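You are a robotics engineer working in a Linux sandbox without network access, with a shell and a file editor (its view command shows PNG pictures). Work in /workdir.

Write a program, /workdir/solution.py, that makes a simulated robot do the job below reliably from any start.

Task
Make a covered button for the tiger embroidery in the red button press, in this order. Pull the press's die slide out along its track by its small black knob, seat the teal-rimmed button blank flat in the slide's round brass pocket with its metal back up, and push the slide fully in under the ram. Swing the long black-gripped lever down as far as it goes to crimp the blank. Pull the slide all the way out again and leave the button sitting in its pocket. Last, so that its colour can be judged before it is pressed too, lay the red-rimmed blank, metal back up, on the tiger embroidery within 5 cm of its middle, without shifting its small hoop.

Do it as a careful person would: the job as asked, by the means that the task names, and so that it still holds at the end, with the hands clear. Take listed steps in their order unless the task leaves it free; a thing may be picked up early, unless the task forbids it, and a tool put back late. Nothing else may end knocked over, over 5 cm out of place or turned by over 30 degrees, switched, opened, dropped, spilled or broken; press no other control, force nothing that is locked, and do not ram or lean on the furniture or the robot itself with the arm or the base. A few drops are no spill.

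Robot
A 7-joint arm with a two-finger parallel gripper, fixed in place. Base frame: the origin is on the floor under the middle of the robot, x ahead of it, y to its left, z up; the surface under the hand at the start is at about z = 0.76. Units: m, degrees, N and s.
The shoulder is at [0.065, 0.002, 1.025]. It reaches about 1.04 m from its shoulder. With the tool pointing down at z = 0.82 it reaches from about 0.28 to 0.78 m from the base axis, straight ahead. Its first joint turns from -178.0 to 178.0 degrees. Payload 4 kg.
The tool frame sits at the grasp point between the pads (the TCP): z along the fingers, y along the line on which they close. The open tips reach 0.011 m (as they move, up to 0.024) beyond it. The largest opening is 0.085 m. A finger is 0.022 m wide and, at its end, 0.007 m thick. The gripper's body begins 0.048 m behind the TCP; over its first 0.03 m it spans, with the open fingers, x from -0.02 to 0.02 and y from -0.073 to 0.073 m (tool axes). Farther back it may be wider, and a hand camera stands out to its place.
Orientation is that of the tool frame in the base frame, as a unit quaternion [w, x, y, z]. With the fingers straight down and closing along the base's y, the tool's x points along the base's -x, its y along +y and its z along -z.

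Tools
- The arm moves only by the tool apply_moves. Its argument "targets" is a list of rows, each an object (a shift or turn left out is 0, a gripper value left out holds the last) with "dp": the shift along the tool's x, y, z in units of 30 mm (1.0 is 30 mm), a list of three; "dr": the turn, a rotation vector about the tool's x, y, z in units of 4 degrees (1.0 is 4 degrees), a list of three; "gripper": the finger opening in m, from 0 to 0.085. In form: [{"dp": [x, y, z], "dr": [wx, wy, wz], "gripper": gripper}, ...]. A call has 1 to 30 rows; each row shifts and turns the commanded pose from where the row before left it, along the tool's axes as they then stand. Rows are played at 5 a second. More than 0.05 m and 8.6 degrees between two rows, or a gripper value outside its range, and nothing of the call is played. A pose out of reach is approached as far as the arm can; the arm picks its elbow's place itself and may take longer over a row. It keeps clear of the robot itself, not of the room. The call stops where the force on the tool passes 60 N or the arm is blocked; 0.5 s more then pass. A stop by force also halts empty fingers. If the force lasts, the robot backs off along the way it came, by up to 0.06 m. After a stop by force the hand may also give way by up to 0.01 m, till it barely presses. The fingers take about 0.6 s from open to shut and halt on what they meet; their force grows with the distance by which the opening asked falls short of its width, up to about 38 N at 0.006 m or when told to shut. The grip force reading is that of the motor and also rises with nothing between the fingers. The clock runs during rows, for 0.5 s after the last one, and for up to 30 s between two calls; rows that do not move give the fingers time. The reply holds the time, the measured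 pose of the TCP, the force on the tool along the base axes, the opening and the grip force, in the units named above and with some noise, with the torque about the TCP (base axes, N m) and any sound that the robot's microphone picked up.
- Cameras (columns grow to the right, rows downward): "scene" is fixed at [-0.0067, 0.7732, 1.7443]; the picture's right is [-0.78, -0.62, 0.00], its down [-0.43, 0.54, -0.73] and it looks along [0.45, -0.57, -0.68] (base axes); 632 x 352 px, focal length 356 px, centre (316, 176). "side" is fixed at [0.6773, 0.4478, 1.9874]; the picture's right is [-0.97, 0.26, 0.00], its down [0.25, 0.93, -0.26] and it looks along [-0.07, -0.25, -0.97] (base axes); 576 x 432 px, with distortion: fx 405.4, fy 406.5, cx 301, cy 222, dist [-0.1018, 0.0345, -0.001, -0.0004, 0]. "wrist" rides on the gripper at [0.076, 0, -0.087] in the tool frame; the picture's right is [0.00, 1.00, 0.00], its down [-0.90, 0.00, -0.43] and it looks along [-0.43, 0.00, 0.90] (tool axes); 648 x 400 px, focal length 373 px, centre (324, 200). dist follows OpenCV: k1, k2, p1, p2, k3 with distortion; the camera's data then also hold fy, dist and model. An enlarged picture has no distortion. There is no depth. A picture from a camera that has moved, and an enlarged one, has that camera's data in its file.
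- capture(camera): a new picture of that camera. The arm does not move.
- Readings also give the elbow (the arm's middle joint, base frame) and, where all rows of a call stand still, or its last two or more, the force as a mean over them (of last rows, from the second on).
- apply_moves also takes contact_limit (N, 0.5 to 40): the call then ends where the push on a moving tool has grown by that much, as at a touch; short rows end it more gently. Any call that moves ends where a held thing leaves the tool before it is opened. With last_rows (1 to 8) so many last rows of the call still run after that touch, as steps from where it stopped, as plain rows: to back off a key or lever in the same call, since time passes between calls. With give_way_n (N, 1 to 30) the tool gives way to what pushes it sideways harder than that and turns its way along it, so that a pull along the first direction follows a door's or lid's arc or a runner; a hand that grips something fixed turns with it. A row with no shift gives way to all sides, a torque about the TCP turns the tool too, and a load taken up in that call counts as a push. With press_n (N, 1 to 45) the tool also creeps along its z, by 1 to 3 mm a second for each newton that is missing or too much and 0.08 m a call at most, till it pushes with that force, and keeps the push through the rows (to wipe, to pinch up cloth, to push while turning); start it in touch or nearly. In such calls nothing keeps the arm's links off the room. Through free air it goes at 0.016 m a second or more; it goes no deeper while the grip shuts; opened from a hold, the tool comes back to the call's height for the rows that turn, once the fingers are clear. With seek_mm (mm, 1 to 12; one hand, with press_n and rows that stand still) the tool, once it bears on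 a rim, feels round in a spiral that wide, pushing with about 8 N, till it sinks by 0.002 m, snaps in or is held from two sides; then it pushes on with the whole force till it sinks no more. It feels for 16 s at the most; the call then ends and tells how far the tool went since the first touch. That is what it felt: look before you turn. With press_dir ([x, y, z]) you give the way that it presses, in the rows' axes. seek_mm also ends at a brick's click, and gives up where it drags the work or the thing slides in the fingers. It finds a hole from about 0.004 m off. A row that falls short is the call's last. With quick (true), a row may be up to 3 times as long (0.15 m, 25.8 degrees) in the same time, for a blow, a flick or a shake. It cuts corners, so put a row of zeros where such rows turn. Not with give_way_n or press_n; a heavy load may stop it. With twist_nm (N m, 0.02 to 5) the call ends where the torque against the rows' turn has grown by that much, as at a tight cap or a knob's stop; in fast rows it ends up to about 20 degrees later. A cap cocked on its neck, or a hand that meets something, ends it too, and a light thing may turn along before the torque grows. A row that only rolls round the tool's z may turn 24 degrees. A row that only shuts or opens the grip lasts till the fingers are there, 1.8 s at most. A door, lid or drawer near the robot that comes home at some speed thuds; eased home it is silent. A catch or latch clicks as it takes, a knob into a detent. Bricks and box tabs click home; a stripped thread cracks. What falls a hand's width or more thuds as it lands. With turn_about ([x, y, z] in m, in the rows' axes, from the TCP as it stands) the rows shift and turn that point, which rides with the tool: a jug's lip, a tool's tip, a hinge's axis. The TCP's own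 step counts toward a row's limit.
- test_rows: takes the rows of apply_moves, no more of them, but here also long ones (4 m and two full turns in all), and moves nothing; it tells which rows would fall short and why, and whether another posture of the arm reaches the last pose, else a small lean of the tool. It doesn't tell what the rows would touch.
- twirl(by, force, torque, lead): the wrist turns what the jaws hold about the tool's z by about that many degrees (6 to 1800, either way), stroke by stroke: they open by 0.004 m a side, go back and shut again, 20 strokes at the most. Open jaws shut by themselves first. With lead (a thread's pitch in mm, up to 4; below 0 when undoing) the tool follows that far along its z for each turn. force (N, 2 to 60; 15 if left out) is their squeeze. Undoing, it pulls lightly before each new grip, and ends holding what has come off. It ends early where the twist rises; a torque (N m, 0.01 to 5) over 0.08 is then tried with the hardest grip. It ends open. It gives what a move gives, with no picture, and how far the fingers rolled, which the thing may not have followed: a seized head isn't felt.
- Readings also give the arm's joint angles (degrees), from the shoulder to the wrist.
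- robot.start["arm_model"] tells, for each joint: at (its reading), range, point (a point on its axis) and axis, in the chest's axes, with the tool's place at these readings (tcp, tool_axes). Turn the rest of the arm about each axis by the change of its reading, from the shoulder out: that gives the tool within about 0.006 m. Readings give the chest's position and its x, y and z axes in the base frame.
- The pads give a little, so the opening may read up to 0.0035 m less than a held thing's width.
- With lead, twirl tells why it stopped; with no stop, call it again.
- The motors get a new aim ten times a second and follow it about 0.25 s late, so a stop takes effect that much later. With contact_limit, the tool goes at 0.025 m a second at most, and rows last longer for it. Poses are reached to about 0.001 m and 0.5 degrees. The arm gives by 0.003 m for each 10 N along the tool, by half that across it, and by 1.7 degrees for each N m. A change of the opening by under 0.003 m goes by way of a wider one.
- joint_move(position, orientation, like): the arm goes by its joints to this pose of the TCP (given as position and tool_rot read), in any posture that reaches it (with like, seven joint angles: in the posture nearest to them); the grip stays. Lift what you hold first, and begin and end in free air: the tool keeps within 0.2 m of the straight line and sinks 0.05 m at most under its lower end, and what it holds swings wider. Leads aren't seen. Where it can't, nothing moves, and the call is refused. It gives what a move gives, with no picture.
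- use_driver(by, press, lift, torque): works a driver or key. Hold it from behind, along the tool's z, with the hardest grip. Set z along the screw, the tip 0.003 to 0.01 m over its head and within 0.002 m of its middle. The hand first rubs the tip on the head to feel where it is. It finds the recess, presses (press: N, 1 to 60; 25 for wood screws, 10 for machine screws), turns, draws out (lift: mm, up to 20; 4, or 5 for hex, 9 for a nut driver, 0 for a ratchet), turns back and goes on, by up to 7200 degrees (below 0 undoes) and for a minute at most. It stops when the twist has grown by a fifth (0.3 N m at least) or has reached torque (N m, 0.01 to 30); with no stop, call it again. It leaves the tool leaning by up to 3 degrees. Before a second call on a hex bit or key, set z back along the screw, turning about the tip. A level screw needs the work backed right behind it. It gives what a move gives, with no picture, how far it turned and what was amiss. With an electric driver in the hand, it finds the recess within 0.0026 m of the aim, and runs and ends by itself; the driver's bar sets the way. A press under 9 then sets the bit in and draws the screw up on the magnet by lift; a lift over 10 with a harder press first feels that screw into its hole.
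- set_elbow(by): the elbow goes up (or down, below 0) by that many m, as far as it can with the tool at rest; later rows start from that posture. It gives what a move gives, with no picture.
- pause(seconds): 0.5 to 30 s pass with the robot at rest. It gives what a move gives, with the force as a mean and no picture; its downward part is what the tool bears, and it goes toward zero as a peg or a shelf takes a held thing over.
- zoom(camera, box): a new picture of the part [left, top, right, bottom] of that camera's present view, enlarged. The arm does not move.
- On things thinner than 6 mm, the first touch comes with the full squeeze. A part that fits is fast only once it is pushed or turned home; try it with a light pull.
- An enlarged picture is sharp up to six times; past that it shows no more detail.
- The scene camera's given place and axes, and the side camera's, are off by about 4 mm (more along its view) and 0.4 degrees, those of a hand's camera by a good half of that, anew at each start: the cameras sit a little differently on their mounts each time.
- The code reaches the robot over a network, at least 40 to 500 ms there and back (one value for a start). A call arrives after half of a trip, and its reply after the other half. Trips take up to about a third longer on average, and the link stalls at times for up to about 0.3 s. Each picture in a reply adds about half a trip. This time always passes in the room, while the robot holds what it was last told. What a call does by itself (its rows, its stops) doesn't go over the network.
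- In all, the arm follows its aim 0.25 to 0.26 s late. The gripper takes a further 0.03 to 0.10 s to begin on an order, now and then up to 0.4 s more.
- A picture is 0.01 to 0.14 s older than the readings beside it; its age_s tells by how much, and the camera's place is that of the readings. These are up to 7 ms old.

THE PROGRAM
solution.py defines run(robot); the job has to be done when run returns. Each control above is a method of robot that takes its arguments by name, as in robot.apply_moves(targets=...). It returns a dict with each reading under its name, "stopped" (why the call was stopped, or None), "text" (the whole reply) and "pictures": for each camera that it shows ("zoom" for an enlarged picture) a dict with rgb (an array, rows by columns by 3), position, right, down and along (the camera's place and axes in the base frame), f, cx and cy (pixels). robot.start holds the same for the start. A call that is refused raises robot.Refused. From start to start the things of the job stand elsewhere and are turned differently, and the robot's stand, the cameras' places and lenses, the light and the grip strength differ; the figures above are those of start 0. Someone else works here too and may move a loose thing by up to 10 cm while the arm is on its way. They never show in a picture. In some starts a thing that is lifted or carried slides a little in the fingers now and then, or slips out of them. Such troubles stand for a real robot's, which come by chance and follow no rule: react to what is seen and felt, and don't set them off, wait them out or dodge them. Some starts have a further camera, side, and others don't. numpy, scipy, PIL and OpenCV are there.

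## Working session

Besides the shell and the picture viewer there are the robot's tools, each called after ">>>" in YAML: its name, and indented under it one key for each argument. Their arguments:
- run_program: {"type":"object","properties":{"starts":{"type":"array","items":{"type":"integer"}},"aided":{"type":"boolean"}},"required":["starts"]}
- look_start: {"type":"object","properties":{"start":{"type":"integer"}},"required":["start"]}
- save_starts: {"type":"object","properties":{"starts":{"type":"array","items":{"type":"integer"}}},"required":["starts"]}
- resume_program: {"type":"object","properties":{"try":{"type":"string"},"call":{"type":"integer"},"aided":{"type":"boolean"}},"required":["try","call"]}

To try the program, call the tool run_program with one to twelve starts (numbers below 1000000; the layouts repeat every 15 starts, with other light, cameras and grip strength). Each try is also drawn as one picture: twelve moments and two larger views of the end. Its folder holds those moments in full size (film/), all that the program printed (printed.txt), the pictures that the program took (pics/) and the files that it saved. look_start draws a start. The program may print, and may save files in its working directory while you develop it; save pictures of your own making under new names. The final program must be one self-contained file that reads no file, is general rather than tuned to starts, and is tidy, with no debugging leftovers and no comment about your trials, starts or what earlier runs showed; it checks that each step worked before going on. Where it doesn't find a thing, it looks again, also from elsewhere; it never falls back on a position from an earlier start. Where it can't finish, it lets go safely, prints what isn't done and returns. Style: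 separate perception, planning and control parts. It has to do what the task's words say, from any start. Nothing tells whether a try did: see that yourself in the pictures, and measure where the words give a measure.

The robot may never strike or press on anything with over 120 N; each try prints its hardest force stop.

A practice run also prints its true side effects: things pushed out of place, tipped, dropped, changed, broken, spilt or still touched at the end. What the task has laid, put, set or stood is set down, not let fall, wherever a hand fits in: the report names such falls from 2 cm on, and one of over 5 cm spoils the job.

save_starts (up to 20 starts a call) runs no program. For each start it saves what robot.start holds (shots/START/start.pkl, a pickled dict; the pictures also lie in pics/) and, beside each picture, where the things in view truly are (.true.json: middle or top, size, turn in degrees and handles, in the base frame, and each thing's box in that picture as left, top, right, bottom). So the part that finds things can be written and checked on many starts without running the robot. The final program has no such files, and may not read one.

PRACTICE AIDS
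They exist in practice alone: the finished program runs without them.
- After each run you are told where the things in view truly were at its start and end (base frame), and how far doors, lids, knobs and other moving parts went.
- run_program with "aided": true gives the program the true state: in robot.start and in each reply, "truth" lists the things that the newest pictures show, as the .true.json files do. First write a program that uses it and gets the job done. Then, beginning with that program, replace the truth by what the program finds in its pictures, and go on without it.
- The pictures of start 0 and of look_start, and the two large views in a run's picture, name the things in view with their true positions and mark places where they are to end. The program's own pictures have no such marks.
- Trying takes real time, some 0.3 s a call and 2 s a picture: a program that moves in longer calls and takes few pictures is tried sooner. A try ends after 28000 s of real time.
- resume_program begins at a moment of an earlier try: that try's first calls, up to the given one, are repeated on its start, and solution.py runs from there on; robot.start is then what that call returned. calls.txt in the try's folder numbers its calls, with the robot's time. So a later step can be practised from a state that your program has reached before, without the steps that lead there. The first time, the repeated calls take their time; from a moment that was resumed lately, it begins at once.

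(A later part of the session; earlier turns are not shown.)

>>> run_program:
  starts: [120,121,122,123,124,126,127,133]
  aided: true

```text
start 120: the program ran to its end; ended at 193 s after 106 calls; force stops 0; side effects: button blank teal was dropped, not set down; press lever was not taken as far as it goes; picture: runs/040_start120/film.png
truly, at the start (base frame, m): die slide middle [0.849, 0.01, 0.78], slid to 0.0 (shut 0.0, open 0.08); button blank middle [0.306, 0.126, 0.767], turned 133.0 degrees; press die top [0.86, 0.01, 0.784], turned -90.0 degrees; press lever middle [0.887, -0.024, 0.984], turned to -0.0 degrees (shut 0.0, open 90.0); button blank middle [0.365, 0.408, 0.767], turned 71.0 degrees; tiger embroidery hoop middle [0.613, 0.565, 0.767], turned 10.0 degrees; winder crank middle [0.534, -0.03, 0.823], turned to 0.0 degrees (shut 0.0, open 360.0); winder chuck middle [0.565, 0.07, 0.806], turned to 0.0 degrees (shut 0.0, open 360.0)
truly, at the end (base frame, m): die slide middle [0.769, 0.01, 0.78], slid to 0.08 (shut 0.0, open 0.08); button blank middle [0.779, 0.011, 0.793], turned 135.0 degrees; press die top [0.78, 0.01, 0.784], turned -90.0 degrees; press lever middle [0.887, -0.024, 0.984], turned to -0.0 degrees (shut 0.0, open 90.0); button blank middle [0.365, 0.408, 0.767], turned 71.0 degrees; tiger embroidery hoop middle [0.613, 0.565, 0.767], turned 10.0 degrees; press ram middle [0.86, 0.01, 0.874], slid to 0.0 (shut -0.001, open 0.031); winder chuck middle [0.565, 0.07, 0.806], turned to 0.0 degrees (shut 0.0, open 360.0); winder crank middle [0.534, -0.03, 0.823], turned to 0.0 degrees (shut 0.0, open 360.0); empty spool middle [0.665, 0.15, 0.78], turned -90.0 degrees; button blank middle [0.745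, 0.16, 0.767], turned -10.0 degrees; empty spool middle [0.68, 0.195, 0.78], turned -90.0 degrees; floss cone middle [0.565, 0.18, 0.824], turned -90.0 degrees; floss bobbin middle [0.755, 0.295, 0.763], turned -105.0 degrees; floss bobbin middle [0.903, 0.245, 0.767], turned -87.0 degrees; floss bobbin middle [0.75, 0.35, 0.763], turned -65.0 degrees
truly, parts that move: die slide slides from 0 (shut) to 80 (open) mm: 0 at the start, 0 to 80 on the way, 80 at the end; press lever turns from 0 (shut) to 90 (open) degrees: -0 at the start, -0 to -0 on the way, -0 at the end; winder crank turns from 0 (shut) to 360 (open) degrees: 0 at the start, 0 to 0 on the way, 0 at the end; winder chuck turns from 0 (shut) to 360 (open) degrees: 0 at the start, 0 to 0 on the way, 0 at the end; press ram slides from -1 (shut) to 31 (open) mm: 0 at the start, 0 to 0 on the way, 0 at the end; bobbin box lid turns from 0 (shut) to 100 (open) degrees: -0 at the start, -0 to -0 on the way, -0 at the end

start 121: the program ran to its end; ended at 191 s after 113 calls; force stops 0; side effects: press lever was not taken as far as it goes; picture: runs/040_start121/film.png
truly, at the start (base frame, m): die slide middle [0.799, -0.19, 0.78], slid to 0.0 (shut 0.0, open 0.08); button blank middle [0.354, -0.164, 0.767], turned -90.0 degrees; press die top [0.81, -0.19, 0.784], turned -90.0 degrees; press lever middle [0.837, -0.224, 0.984], turned to -0.0 degrees (shut 0.0, open 90.0); button blank middle [0.394, 0.126, 0.767], turned -161.0 degrees; tiger embroidery hoop middle [0.614, 0.551, 0.767], turned -90.0 degrees; practice hoop middle [0.54, 0.152, 0.765], turned -70.0 degrees; practice hoop screw middle [0.617, 0.173, 0.765], turned to 0.0 degrees (shut -360.0, open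 0.0); floss cone middle [0.515, -0.02, 0.824], turned -90.0 degrees; floss bobbin middle [0.7, 0.15, 0.763], turned -65.0 degrees
truly, at the end (base frame, m): die slide middle [0.719, -0.19, 0.78], slid to 0.08 (shut 0.0, open 0.08); button blank middle [0.73, -0.191, 0.793], turned -65.0 degrees; press die top [0.73, -0.19, 0.784], turned -90.0 degrees; press lever middle [0.837, -0.224, 0.984], turned to -0.0 degrees (shut 0.0, open 90.0); button blank middle [0.394, 0.126, 0.767], turned -161.0 degrees; tiger embroidery hoop middle [0.614, 0.551, 0.767], turned -90.0 degrees; press ram middle [0.81, -0.19, 0.874], slid to 0.0 (shut -0.001, open 0.031); winder chuck middle [0.515, -0.13, 0.806], turned to 0.0 degrees (shut 0.0, open 360.0); winder crank middle [0.484, -0.23, 0.823], turned to 0.0 degrees (shut 0.0, open 360.0); empty spool middle [0.615, -0.05, 0.78], turned -90.0 degrees; button blank middle [0.695, -0.04, 0.767], turned -10.0 degrees; empty spool middle [0.63, -0.005, 0.78], turned -90.0 degrees; floss cone middle [0.515, -0.02, 0.824], turned -90.0 degrees; floss bobbin middle [0.705, 0.095, 0.763], turned -105.0 degrees; floss bobbin middle [0.853, 0.045, 0.767], turned -87.0 degrees; floss bobbin middle [0.7, 0.15, 0.763], turned -65.0 degrees
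truly, parts that move: die slide slides from 0 (shut) to 80 (open) mm: 0 at the start, 0 to 80 on the way, 80 at the end; press lever turns from 0 (shut) to 90 (open) degrees: -0 at the start, -0 to -0 on the way, -0 at the end; practice hoop screw turns from -360 (shut) to 0 (open) degrees: 0 at the start, 0 to 0 on the way, 0 at the end; press ram slides from -1 (shut) to 31 (open) mm: 0 at the start, 0 to 0 on the way, 0 at the end; winder crank turns from 0 (shut) to 360 (open) degrees: 0 at the start, 0 to 0 on the way, 0 at the end; winder chuck turns from 0 (shut) to 360 (open) degrees: 0 at the start, 0 to 0 on the way, 0 at the end

start 122: the program ran to its end; ended at 186 s after 101 calls; force stops 0; side effects: button blank teal was dropped, not set down; press lever was not taken as far as it goes; picture: runs/040_start122/film.png
truly, at the start (base frame, m): die slide middle [0.849, 0.01, 0.78], slid to 0.0 (shut 0.0, open 0.08); button blank middle [0.338, 0.043, 0.767], turned -32.0 degrees; press die top [0.86, 0.01, 0.784], turned -90.0 degrees; press lever middle [0.887, -0.024, 0.984], turned to -0.0 degrees (shut 0.0, open 90.0); button blank middle [0.342, 0.348, 0.767], turned 7.0 degrees; tiger embroidery hoop middle [0.563, 0.591, 0.767], turned 91.0 degrees; floss cone middle [0.565, 0.18, 0.824], turned -90.0 degrees; winder chuck middle [0.565, 0.07, 0.806], turned to 0.0 degrees (shut 0.0, open 360.0); practice hoop middle [0.59, 0.352, 0.765], turned -70.0 degrees; winder crank middle [0.534, -0.03, 0.823], turned to 0.0 degrees (shut 0.0, open 360.0)
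truly, at the end (base frame, m): die slide middle [0.769, 0.01, 0.78], slid to 0.08 (shut 0.0, open 0.08); button blank middle [0.779, 0.01, 0.793], turned -6.0 degrees; press die top [0.78, 0.01, 0.784], turned -90.0 degrees; press lever middle [0.887, -0.024, 0.984], turned to -0.0 degrees (shut 0.0, open 90.0); button blank middle [0.342, 0.348, 0.767], turned 7.0 degrees; tiger embroidery hoop middle [0.563, 0.591, 0.767], turned 91.0 degrees; press ram middle [0.86, 0.01, 0.874], slid to 0.0 (shut -0.001, open 0.031); winder chuck middle [0.565, 0.07, 0.806], turned to -0.0 degrees (shut 0.0, open 360.0); winder crank middle [0.534, -0.03, 0.823], turned to -0.0 degrees (shut 0.0, open 360.0); empty spool middle [0.665, 0.15, 0.78], turned -90.0 degrees; button blank middle [0.745, 0.16, 0.767], turned -10.0 degrees; empty spool middle [0.68, 0.195, 0.78], turned -90.0 degrees; floss cone middle [0.565, 0.18, 0.824], turned -90.0 degrees; floss bobbin middle [0.755, 0.295, 0.763], turned -105.0 degrees; floss bobbin middle [0.903, 0.245, 0.767], turned -87.0 degrees; floss bobbin middle [0.75, 0.35, 0.763], turned -65.0 degrees
truly, parts that move: die slide slides from 0 (shut) to 80 (open) mm: 0 at the start, 0 to 80 on the way, 80 at the end; press lever turns from 0 (shut) to 90 (open) degrees: -0 at the start, -0 to -0 on the way, -0 at the end; winder chuck turns from 0 (shut) to 360 (open) degrees: 0 at the start, 0 to 0 on the way, -0 at the end; winder crank turns from 0 (shut) to 360 (open) degrees: 0 at the start, 0 to 0 on the way, -0 at the end; press ram slides from -1 (shut) to 31 (open) mm: 0 at the start, 0 to 0 on the way, 0 at the end; bobbin box lid turns from 0 (shut) to 100 (open) degrees: -0 at the start, -0 to -0 on the way, -0 at the end

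start 123: the program ran to its end; ended at 254 s after 122 calls; force stops 0; side effects: press lever was not taken as far as it goes; picture: runs/040_start123/film.png
truly, at the start (base frame, m): die slide middle [0.466, -0.735, 0.78], slid to 0.0 (shut 0.0, open 0.08); button blank middle [0.14, -0.305, 0.767], turned 88.0 degrees; press die top [0.474, -0.742, 0.784], turned -135.0 degrees; press lever middle [0.469, -0.785, 0.984], turned to -0.0 degrees (shut 0.0, open 90.0); button blank middle [0.322, -0.309, 0.767], turned -68.0 degrees; tiger embroidery hoop middle [0.687, 0.019, 0.767], turned 12.0 degrees; floss cone middle [0.385, -0.414, 0.824], turned -135.0 degrees
truly, at the end (base frame, m): die slide middle [0.41, -0.678, 0.78], slid to 0.08 (shut 0.0, open 0.08); button blank middle [0.417, -0.686, 0.793], turned -103.0 degrees; press die top [0.417, -0.686, 0.784], turned -135.0 degrees; press lever middle [0.469, -0.785, 0.984], turned to -0.0 degrees (shut 0.0, open 90.0); button blank middle [0.322, -0.309, 0.767], turned -68.0 degrees; tiger embroidery hoop middle [0.687, 0.019, 0.767], turned 12.0 degrees; press ram middle [0.474, -0.742, 0.874], slid to 0.0 (shut -0.001, open 0.031); winder chuck middle [0.308, -0.491, 0.806], turned to 0.0 degrees (shut 0.0, open 360.0); winder crank middle [0.215, -0.54, 0.823], turned to 0.0 degrees (shut 0.0, open 360.0); empty spool middle [0.435, -0.505, 0.78], turned -135.0 degrees; button blank middle [0.499, -0.555, 0.767], turned -55.0 degrees; empty spool middle [0.477, -0.484, 0.78], turned -135.0 degrees; floss cone middle [0.385, -0.414, 0.824], turned -135.0 degrees; floss bobbin middle [0.601, -0.467, 0.763], turned -150.0 degrees; floss bobbin middle [0.67, -0.606, 0.767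], turned -132.0 degrees; floss bobbin middle [0.636, -0.424, 0.763], turned -110.0 degrees
truly, parts that move: die slide slides from 0 (shut) to 80 (open) mm: 0 at the start, 0 to 80 on the way, 80 at the end; press lever turns from 0 (shut) to 90 (open) degrees: -0 at the start, -0 to -0 on the way, -0 at the end; press ram slides from -1 (shut) to 31 (open) mm: 0 at the start, 0 to 0 on the way, 0 at the end; winder chuck turns from 0 (shut) to 360 (open) degrees: 0 at the start, 0 to 0 on the way, 0 at the end; winder crank turns from 0 (shut) to 360 (open) degrees: 0 at the start, 0 to 0 on the way, 0 at the end; bobbin box lid turns from 0 (shut) to 100 (open) degrees: -0 at the start, -0 to -0 on the way, -0 at the end

start 124: the program ran to its end; ended at 627 s after 352 calls; force stops 1, the hardest at 60 N; side effects: button blank teal on the floor; button blank teal was dropped, not set down; press lever was not taken as far as it goes; picture: runs/040_start124/film.png
truly, at the start (base frame, m): die slide middle [0.799, -0.14, 0.78], slid to 0.0 (shut 0.0, open 0.08); button blank middle [0.314, -0.012, 0.767], turned 82.0 degrees; press die top [0.81, -0.14, 0.784], turned -90.0 degrees; press lever middle [0.837, -0.174, 0.984], turned to -0.0 degrees (shut 0.0, open 90.0); button blank middle [0.368, 0.261, 0.767], turned -75.0 degrees; tiger embroidery hoop middle [0.538, 0.439, 0.767], turned 5.0 degrees; floss cone middle [0.515, 0.03, 0.824], turned -90.0 degrees; winder crank middle [0.484, -0.18, 0.823], turned to 0.0 degrees (shut 0.0, open 360.0); winder chuck middle [0.515, -0.08, 0.806], turned to 0.0 degrees (shut 0.0, open 360.0); empty spool middle [0.615, 0.0, 0.78], turned -90.0 degrees
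truly, at the end (base frame, m): die slide middle [0.719, -0.14, 0.78], slid to 0.08 (shut 0.0, open 0.08); button blank middle [0.429, -0.115, 0.007], turned -7.0 degrees; press die top [0.73, -0.14, 0.784], turned -90.0 degrees; press lever middle [0.837, -0.174, 0.984], turned to -0.0 degrees (shut 0.0, open 90.0); button blank middle [0.368, 0.261, 0.767], turned -75.0 degrees; tiger embroidery hoop middle [0.538, 0.439, 0.767], turned 5.0 degrees
truly, parts that move: die slide slides from 0 (shut) to 80 (open) mm: 0 at the start, 0 to 80 on the way, 80 at the end; press lever turns from 0 (shut) to 90 (open) degrees: -0 at the start, -0 to -0 on the way, -0 at the end; winder crank turns from 0 (shut) to 360 (open) degrees: 0 at the start, 0 to 0 on the way, 0 at the end; winder chuck turns from 0 (shut) to 360 (open) degrees: 0 at the start, 0 to 0.1 on the way, 0.1 at the end; press ram slides from -1 (shut) to 31 (open) mm: 0 at the start, 0 to 0 on the way, 0 at the end; bobbin box lid turns from 0 (shut) to 100 (open) degrees: -0 at the start, -0 to -0 on the way, -0 at the end; practice hoop screw turns from -360 (shut) to 0 (open) degrees: 0 at the start, 0 to 0 on the way, 0 at the end; hoop thumb screw turns from -360 (shut) to 360 (open) degrees: -0 at the start, -0 to -0 on the way, -0 at the end
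Setback (seat the teal blank in the pocket): the teal blank is no longer where it was.
Setback (seat the teal blank in the pocket): the fingers were stopped (stopped in row 2: the force on the tool passed its limit at 60 N (the readings are from after the stop); the commanded pose is now the measured one).
Setback (seat the teal blank in the pocket): the arm was stopped (stopped in row 15: the held thing left the tool; the commanded pose is now the measured one).
Setback (seat the teal blank in the pocket): the teal blank is not to be seen.
Setback (seat the teal blank in the pocket): the teal blank is not to be seen.
Setback (seat the teal blank in the pocket): the teal blank is not to be seen.
Not done: seat the teal blank in the pocket.

start 126: the program ran to its end; ended at 214 s after 121 calls; force stops 0; side effects: button blank teal was dropped, not set down; press lever was not taken as far as it goes; picture: runs/040_start126/film.png
truly, at the start (base frame, m): die slide middle [0.849, -0.09, 0.78], slid to 0.0 (shut 0.0, open 0.08); button blank middle [0.361, 0.039, 0.767], turned -89.0 degrees; press die top [0.86, -0.09, 0.784], turned -90.0 degrees; press lever middle [0.887, -0.124, 0.984], turned to -0.0 degrees (shut 0.0, open 90.0); button blank middle [0.372, 0.329, 0.767], turned -1.0 degrees; tiger embroidery hoop middle [0.57, 0.492, 0.767], turned 156.0 degrees; winder crank middle [0.534, -0.13, 0.823], turned to 0.0 degrees (shut 0.0, open 360.0)
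truly, at the end (base frame, m): die slide middle [0.769, -0.09, 0.78], slid to 0.08 (shut 0.0, open 0.08); button blank middle [0.78, -0.09, 0.793], turned -134.0 degrees; press die top [0.78, -0.09, 0.784], turned -90.0 degrees; press lever middle [0.887, -0.124, 0.984], turned to -0.0 degrees (shut 0.0, open 90.0); button blank middle [0.372, 0.329, 0.767], turned -1.0 degrees; tiger embroidery hoop middle [0.57, 0.492, 0.767], turned 156.0 degrees; press ram middle [0.86, -0.09, 0.874], slid to 0.0 (shut -0.001, open 0.031); winder chuck middle [0.565, -0.03, 0.806], turned to 0.0 degrees (shut 0.0, open 360.0); winder crank middle [0.534, -0.13, 0.823], turned to 0.0 degrees (shut 0.0, open 360.0); empty spool middle [0.665, 0.05, 0.78], turned -90.0 degrees; button blank middle [0.745, 0.06, 0.767], turned -10.0 degrees; empty spool middle [0.68, 0.095, 0.78], turned -90.0 degrees; floss cone middle [0.565, 0.08, 0.824], turned -90.0 degrees; floss bobbin middle [0.755, 0.195, 0.763], turned -105.0 degrees; floss bobbin middle [0.903, 0.145, 0.767], turned -87.0 degrees; floss bobbin middle [0.75, 0.25, 0.763], turned -65.0 degrees
truly, parts that move: die slide slides from 0 (shut) to 80 (open) mm: 0 at the start, 0 to 80 on the way, 80 at the end; press lever turns from 0 (shut) to 90 (open) degrees: -0 at the start, -0 to -0 on the way, -0 at the end; winder crank turns from 0 (shut) to 360 (open) degrees: 0 at the start, 0 to 0 on the way, 0 at the end; press ram slides from -1 (shut) to 31 (open) mm: 0 at the start, 0 to 0 on the way, 0 at the end; winder chuck turns from 0 (shut) to 360 (open) degrees: 0 at the start, 0 to 0 on the way, 0 at the end; bobbin box lid turns from 0 (shut) to 100 (open) degrees: -0 at the start, -0 to -0 on the way, -0 at the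 end
Setback (seat the teal blank in the pocket): the teal blank is no longer where it was.

start 127: the program ran to its end; ended at 246 s after 146 calls; force stops 0; side effects: button blank teal was dropped, not set down; press lever was not taken as far as it goes; picture: runs/040_start127/film.png
truly, at the start (base frame, m): die slide middle [0.502, -0.699, 0.78], slid to 0.0 (shut 0.0, open 0.08); button blank middle [0.212, -0.226, 0.767], turned -99.0 degrees; press die top [0.509, -0.707, 0.784], turned -135.0 degrees; press lever middle [0.504, -0.75, 0.984], turned to -0.0 degrees (shut 0.0, open 90.0); button blank middle [0.421, -0.052, 0.767], turned 124.0 degrees; tiger embroidery hoop middle [0.689, -0.114, 0.767], turned 173.0 degrees; winder crank middle [0.25, -0.505, 0.823], turned to 0.0 degrees (shut 0.0, open 360.0); winder chuck middle [0.343, -0.456, 0.806], turned to 0.0 degrees (shut 0.0, open 360.0)
truly, at the end (base frame, m): die slide middle [0.445, -0.643, 0.78], slid to 0.08 (shut 0.0, open 0.08); button blank middle [0.453, -0.649, 0.793], turned -128.0 degrees; press die top [0.453, -0.65, 0.784], turned -135.0 degrees; press lever middle [0.504, -0.75, 0.984], turned to -0.0 degrees (shut 0.0, open 90.0); button blank middle [0.421, -0.052, 0.767], turned 124.0 degrees; tiger embroidery hoop middle [0.689, -0.114, 0.767], turned 173.0 degrees; press ram middle [0.509, -0.707, 0.874], slid to 0.0 (shut -0.001, open 0.031); winder chuck middle [0.343, -0.456, 0.806], turned to 0.0 degrees (shut 0.0, open 360.0); winder crank middle [0.25, -0.505, 0.823], turned to 0.0 degrees (shut 0.0, open 360.0); empty spool middle [0.47, -0.47, 0.78], turned -135.0 degrees; button blank middle [0.534, -0.52, 0.767], turned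 -55.0 degrees; empty spool middle [0.513, -0.449, 0.78], turned -135.0 degrees; floss cone middle [0.421, -0.378, 0.824], turned -135.0 degrees; floss bobbin middle [0.636, -0.431, 0.763], turned -150.0 degrees; floss bobbin middle [0.705, -0.571, 0.767], turned -132.0 degrees; floss bobbin middle [0.672, -0.389, 0.763], turned -110.0 degrees
truly, parts that move: die slide slides from 0 (shut) to 80 (open) mm: 0 at the start, 0 to 80 on the way, 80 at the end; press lever turns from 0 (shut) to 90 (open) degrees: -0 at the start, -0 to -0 on the way, -0 at the end; winder crank turns from 0 (shut) to 360 (open) degrees: 0 at the start, 0 to 0 on the way, 0 at the end; winder chuck turns from 0 (shut) to 360 (open) degrees: 0 at the start, 0 to 0 on the way, 0 at the end; press ram slides from -1 (shut) to 31 (open) mm: 0 at the start, 0 to 0 on the way, 0 at the end
Setback (seat the teal blank in the pocket): the fingers met something beside the blank.
Setback (seat the teal blank in the pocket): the fingers met something beside the blank.

start 133: the program ran to its end; ended at 189 s after 102 calls; force stops 0; side effects: button blank teal was dropped, not set down; press lever was not taken as far as it goes; picture: runs/040_start133/film.png
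truly, at the start (base frame, m): die slide middle [0.849, 0.01, 0.78], slid to 0.0 (shut 0.0, open 0.08); button blank middle [0.36, 0.03, 0.767], turned -46.0 degrees; press die top [0.86, 0.01, 0.784], turned -90.0 degrees; press lever middle [0.887, -0.024, 0.984], turned to -0.0 degrees (shut 0.0, open 90.0); button blank middle [0.369, 0.284, 0.767], turned -68.0 degrees; tiger embroidery hoop middle [0.529, 0.604, 0.767], turned -170.0 degrees
truly, at the end (base frame, m): die slide middle [0.769, 0.01, 0.78], slid to 0.0799 (shut 0.0, open 0.08); button blank middle [0.78, 0.011, 0.793], turned 96.0 degrees; press die top [0.78, 0.01, 0.784], turned -90.0 degrees; press lever middle [0.887, -0.024, 0.984], turned to -0.0 degrees (shut 0.0, open 90.0); button blank middle [0.369, 0.284, 0.767], turned -68.0 degrees; tiger embroidery hoop middle [0.529, 0.604, 0.767], turned -170.0 degrees; press ram middle [0.86, 0.01, 0.874], slid to 0.0 (shut -0.001, open 0.031); winder chuck middle [0.565, 0.07, 0.806], turned to 0.0 degrees (shut 0.0, open 360.0); winder crank middle [0.534, -0.03, 0.823], turned to 0.0 degrees (shut 0.0, open 360.0); empty spool middle [0.665, 0.15, 0.78], turned -90.0 degrees; button blank middle [0.745, 0.16, 0.767], turned -10.0 degrees; empty spool middle [0.68, 0.195, 0.78], turned -90.0 degrees; floss cone middle [0.565, 0.18, 0.824], turned -90.0 degrees; floss bobbin middle [0.755, 0.295, 0.763], turned -105.0 degrees; floss bobbin middle [0.903, 0.245, 0.767], turned -87.0 degrees; floss bobbin middle [0.75, 0.35, 0.763], turned -65.0 degrees
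truly, parts that move: die slide slides from 0 (shut) to 80 (open) mm: 0 at the start, 0 to 79.9 on the way, 79.9 at the end; press lever turns from 0 (shut) to 90 (open) degrees: -0 at the start, -0 to -0 on the way, -0 at the end; press ram slides from -1 (shut) to 31 (open) mm: 0 at the start, 0 to 0 on the way, 0 at the end; winder chuck turns from 0 (shut) to 360 (open) degrees: 0 at the start, 0 to 0 on the way, 0 at the end; winder crank turns from 0 (shut) to 360 (open) degrees: 0 at the start, 0 to 0 on the way, 0 at the end; bobbin box lid turns from 0 (shut) to 100 (open) degrees: -0 at the start, -0 to -0 on the way, -0 at the end
```

```bash
cd /workdir && awk '/FORCED DROP/{c++} c>=1' runs/040_start124/log.txt | sed '/not to be seen/q' | grep -v "spot_\|route\|costs\|berth" | sed 's/; but \[368.*//; s/apply_m //; s/{.box[^}]*}//' | cut -c1-150 | awk '/left the tool/{d++} d<2 || n++<8' | tail -75
```

```text
101 175.5 capture {} [ 574.8 -133.2 1006.6] F [-0.2, 0.2, 0.0] o 0.0853 0.0 
      truth but [575, -101, 762] t180
102 175.5 zoom  [ 574.8 -133.2 1006.6] F [-0.2, 0.2, 0.0] o 0.0853 0.0 
      truth but [575, -101, 762] t180
       find_blank teal None
103 175.5 zoom  [ 574.8 -133.2 1006.6] F [-0.2, 0.2, 0.0] o 0.0853 0.0 
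      truth but [575, -101, 762] t180
       find_face teal Blank[ 575.5 -102.1  760. ] tilt 180.0
104 177.5 {'n': 1, 'g': 0.04} [ 574.8 -133.3 1006.7] F [-0.3, 0.1, 0.0] o 0.0405 0.1 
105 182.4 {'n': 20} [ 579.8 -101.2  831.7] F [0.4, 0.6, 1.2] o 0.0405 0.2 
106 184.0 {'contact_limit': 4, 'n': 5} [ 581.4 -104.3  808.7] F [0.8, -0.3, 0.5] o 0.0405 0.1 
107 184.9 {'n': 1} [ 582.2 -103.6  809. ] F [-0.2, 0.0, -0.5] o 0.0405 0.1 
108 185.7 {'n': 1} [ 581.2 -102.8  808.8] F [0.3, 0.1, -0.5] o 0.0405 0.1 
109 186.5 {'n': 1} [ 581.2 -102.9  808.9] F [0.6, -0.5, -0.3] o 0.0405 0.0 
110 188.8 {'contact_limit': 3, 'n': 8} [ 582.  -101.2  786. ] F [0.8, -0.7, -0.2] o 0.0405 0.0 
111 189.6 {'n': 1} [ 582.  -101.2  786.3] F [0.2, 0.8, -0.1] o 0.0405 0.1 
112 190.4 {'n': 1} [ 582.1 -102.9  786.6] F [0.1, 0.4, 0.1] o 0.0405 0.0 
113 191.3 {'n': 1} [ 581.1 -102.   786.3] F [0.5, 0.4, -0.3] o 0.0405 0.1 
114 192.7 {'n': 3, 'g': 0.0} [ 581.3 -102.1  786.4] F [0.8, 0.3, 0.5] o 0.0269 25.4 
115 194.3 {'n': 5} [ 581.4 -101.4  832. ] F [0.2, 0.3, -0.2] o 0.0269 24.9 
116 199.8 {'n': 23} [ 614.5 -224.5  806.2] F [-0.2, 0.1, 0.3] o 0.0269 25.0 
117 202.7 {'contact_limit': 2.5, 'n': 16} [ 612.9 -224.2  781.4] F [1.1, 0.7, 0.2] o 0.0269 25.4 stopped in row 11: TOUCH's line, as far al
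118 203.7 {'n': 1, 'g': 0.04} [ 613.1 -223.9  781.1] F [0.7, -0.8, 0.0] o 0.0407 0.1 
119 205.4 {'n': 5} [ 613.2 -224.2  826.1] F [-0.4, -0.1, -0.3] o 0.0407 0.0 
120 206.6 {'n': 1, 'g': 0.085} [ 613.2 -224.2  825.8] F [-0.7, 0.3, 0.4] o 0.0846 0.0 
121 213.4 {'n': 30} [ 602.1 -250.7  987.4] F [-0.3, -0.7, 0.0] o 0.0846 0.1 
122 215.2 {'n': 6} [ 600.6 -256.1  997.8] F [0.7, 0.2, -0.3] o 0.0846 0.1 
123 215.2 capture {} [ 600.6 -256.1  997.8] F [0.7, 0.2, -0.3] o 0.0846 0.1 
      truth but [607, -225, 767]
124 215.2 zoom  [ 600.6 -256.1  997.8] F [0.7, 0.2, -0.3] o 0.0846 0.1 
      truth but [607, -225, 767]
       find_blank teal None
125 215.2 zoom  [ 600.6 -256.1  997.8] F [0.7, 0.2, -0.3] o 0.0846 0.1 
      truth but [607, -225, 767]
       find_blank teal None
126 219.0 {'n': 10} [ 385.7 -305.5 1092.2] F [-0.2, 0.0, 0.4] o 0.0846 0.1 
127 219.0 capture {} [ 385.7 -305.5 1092.2] F [-0.2, 0.0, 0.4] o 0.0846 0.1 
      truth but [607, -225, 767]
128 219.0 zoom  [ 385.7 -305.5 1092.2] F [-0.2, 0.0, 0.4] o 0.0846 0.1 
      truth but [607, -225, 767]
       find_blank teal Blank[ 601.6 -228.3  775.2] tilt 0.7
       grounded Blank[ 606.5 -226.6  769. ] tilt 0.0
129 222.5 {'n': 10} [ 595.6 -256.6  997.1] F [-0.2, -0.2, 0.2] o 0.0846 0.1 
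130 222.5 capture {} [ 595.6 -256.6  997.1] F [-0.2, -0.2, 0.2] o 0.0846 0.1 
      truth but [607, -225, 767]
131 222.5 zoom  [ 595.6 -256.6  997.1] F [-0.2, -0.2, 0.2] o 0.0846 0.1 
      truth but [607, -225, 767]
       find_blank teal Blank[ 607.4 -226.7  772.5] tilt 2.2
       grounded Blank[ 607.8 -225.7  769. ] tilt 0.0
132 224.3 {'n': 1, 'g': 0.04} [ 595.4 -256.8  997.7] F [0.4, 0.2, -0.3] o 0.0401 0.2 
133 227.6 {'n': 12} [ 605.7 -226.1  832.4] F [0.5, 0.6, 0.0] o 0.0401 0.0 
134 227.6 zoom  [ 605.7 -226.1  832.4] F [0.5, 0.6, 0.0] o 0.0401 0.0 
      truth but [607, -225, 767]
       find_blank teal Blank[ 607.4 -225.9  769.8] tilt 2.2
       grounded Blank[ 607.3 -225.3  769. ] tilt 0.0
135 228.7 {'n': 1, 'g': 0.04} [ 605.8 -225.9  832.9] F [0.1, 0.2, 0.0] o 0.0401 0.0 
136 230.7 {'contact_limit': 4, 'n': 7} [ 607.6 -228.8  798.1] F [0.5, -0.1, -0.1] o 0.0401 0.0 
137 231.5 {'n': 1} [ 607.3 -227.2  799.6] F [0.7, -0.7, 0.6] o 0.0401 0.0 
138 233.2 {'contact_limit': 3, 'n': 5} [ 608.6 -227.4  786.2] F [0.8, 0.2, 0.0] o 0.0401 0.0 
139 234.0 {'n': 1} [ 608.6 -227.4  786.2] F [0.0, 0.6, -0.8] o 0.0401 0.0 
140 234.8 {'n': 1} [ 607.7 -227.5  786.3] F [0.4, 0.3, 0.0] o 0.0401 0.0 
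141 236.6 {'n': 3, 'g': 0.0} [ 607.6 -227.5  786.4] F [-0.1, -0.2, 0.4] o 0.0287 26.4 
142 236.6 zoom  [ 607.6 -227.5  786.4] F [-0.1, -0.2, 0.4] o 0.0287 26.4 
      truth but [607, -225, 767]
       find_blank teal Blank[ 607.3 -226.4  769.9] tilt 3.2
143 238.6 {'n': 5} [ 608.9 -227.5  831.7] F [0.3, 0.2, -0.1] o 0.0287 26.8 
144 242.1 {'n': 20} [ 635.7 -170.7  935.6] F [1.0, 1.4, -0.2] o 0.0001 19.9 stopped in row 15: the held thing left the tool; the commanded pose is now
>> Setback (seat the teal blank in the pocket): the arm was stopped (stopped in row 15: the held thing left the tool; the commanded pose is now the me
145 243.3 {'n': 1, 'g': 0.04} [ 635.3 -171.1  934.8] F [0.0, -0.6, 0.2] o 0.0399 0.1 
146 245.0 {'n': 5} [ 624.3 -178.7  983.1] F [-0.3, -0.2, 1.2] o 0.0399 0.0 
147 246.2 {'n': 1, 'g': 0.085} [ 624.3 -178.8  982.7] F [-0.9, 0.0, 0.4] o 0.0852 0.1 
148 252.9 {'n': 30} [ 642.6 -142.1  997.4] F [1.2, -0.4, -0.1] o 0.0852 0.0 
149 254.3 {'n': 4} [ 644.3 -138.8  999.1] F [-0.2, 0.3, 0.4] o 0.0852 0.1 
150 254.3 capture {} [ 644.3 -138.8  999.1] F [-0.2, 0.3, 0.4] o 0.0852 0.1 
      truth but [651, -204, 762] t180
```

```bash
cd /workdir; ls; ls src dev; wc -l src/*; ls runs | tail -20
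```

```text
build.py
dev
mont.py
pics
runs
shots
solution.py
src
start0
summ.py
dev:
bolts.pkl
ctl0.py
dd.py
drops.py
e1.py
e2.py
e3.py
e4.py
e5.py
e6.py
ends.py
geo.py
hooks.py
kin.py
last_full.py
layouts.py
lib.py
misseat.py
model0.py
mont.py
p0.py
pic.py
r2102.py
resume.py
s2102
slips.py
src_v035
sub.py
t1.py
t10.py
t11.py
t12.py
t13.py
t14.py
t15.py
t16.py
t17.py
t18.py
t19.py
t2.py
t20.py
t21.py
t22.py
t23.py
t24.py
t25.py
t26.py
t3.py
t4.py
t5.py
t6.py
t7.py
t8.py
t9.py
v035.py
winder.py
x1.py
x2.py
x3.py
x4.py
x5.py
x6.py
x7.py

src:
a_head.py
b_shapes.py
c_see.py
d_kin.py
e_route.py
f_poses.py
g_control.py
h_job.py
   83 src/a_head.py
  103 src/b_shapes.py
  329 src/c_see.py
   95 src/d_kin.py
   88 src/e_route.py
  186 src/f_poses.py
  129 src/g_control.py
  427 src/h_job.py
 1440 total
037_start2102
037_start45007
037_start45008
037_start45009
037_start7503
037_start7504
037_start7506
037_start810010
037_start810011
037_start810014
038_start2102
039_start2102
040_start120
040_start121
040_start122
040_start123
040_start124
040_start126
040_start127
040_start133
```

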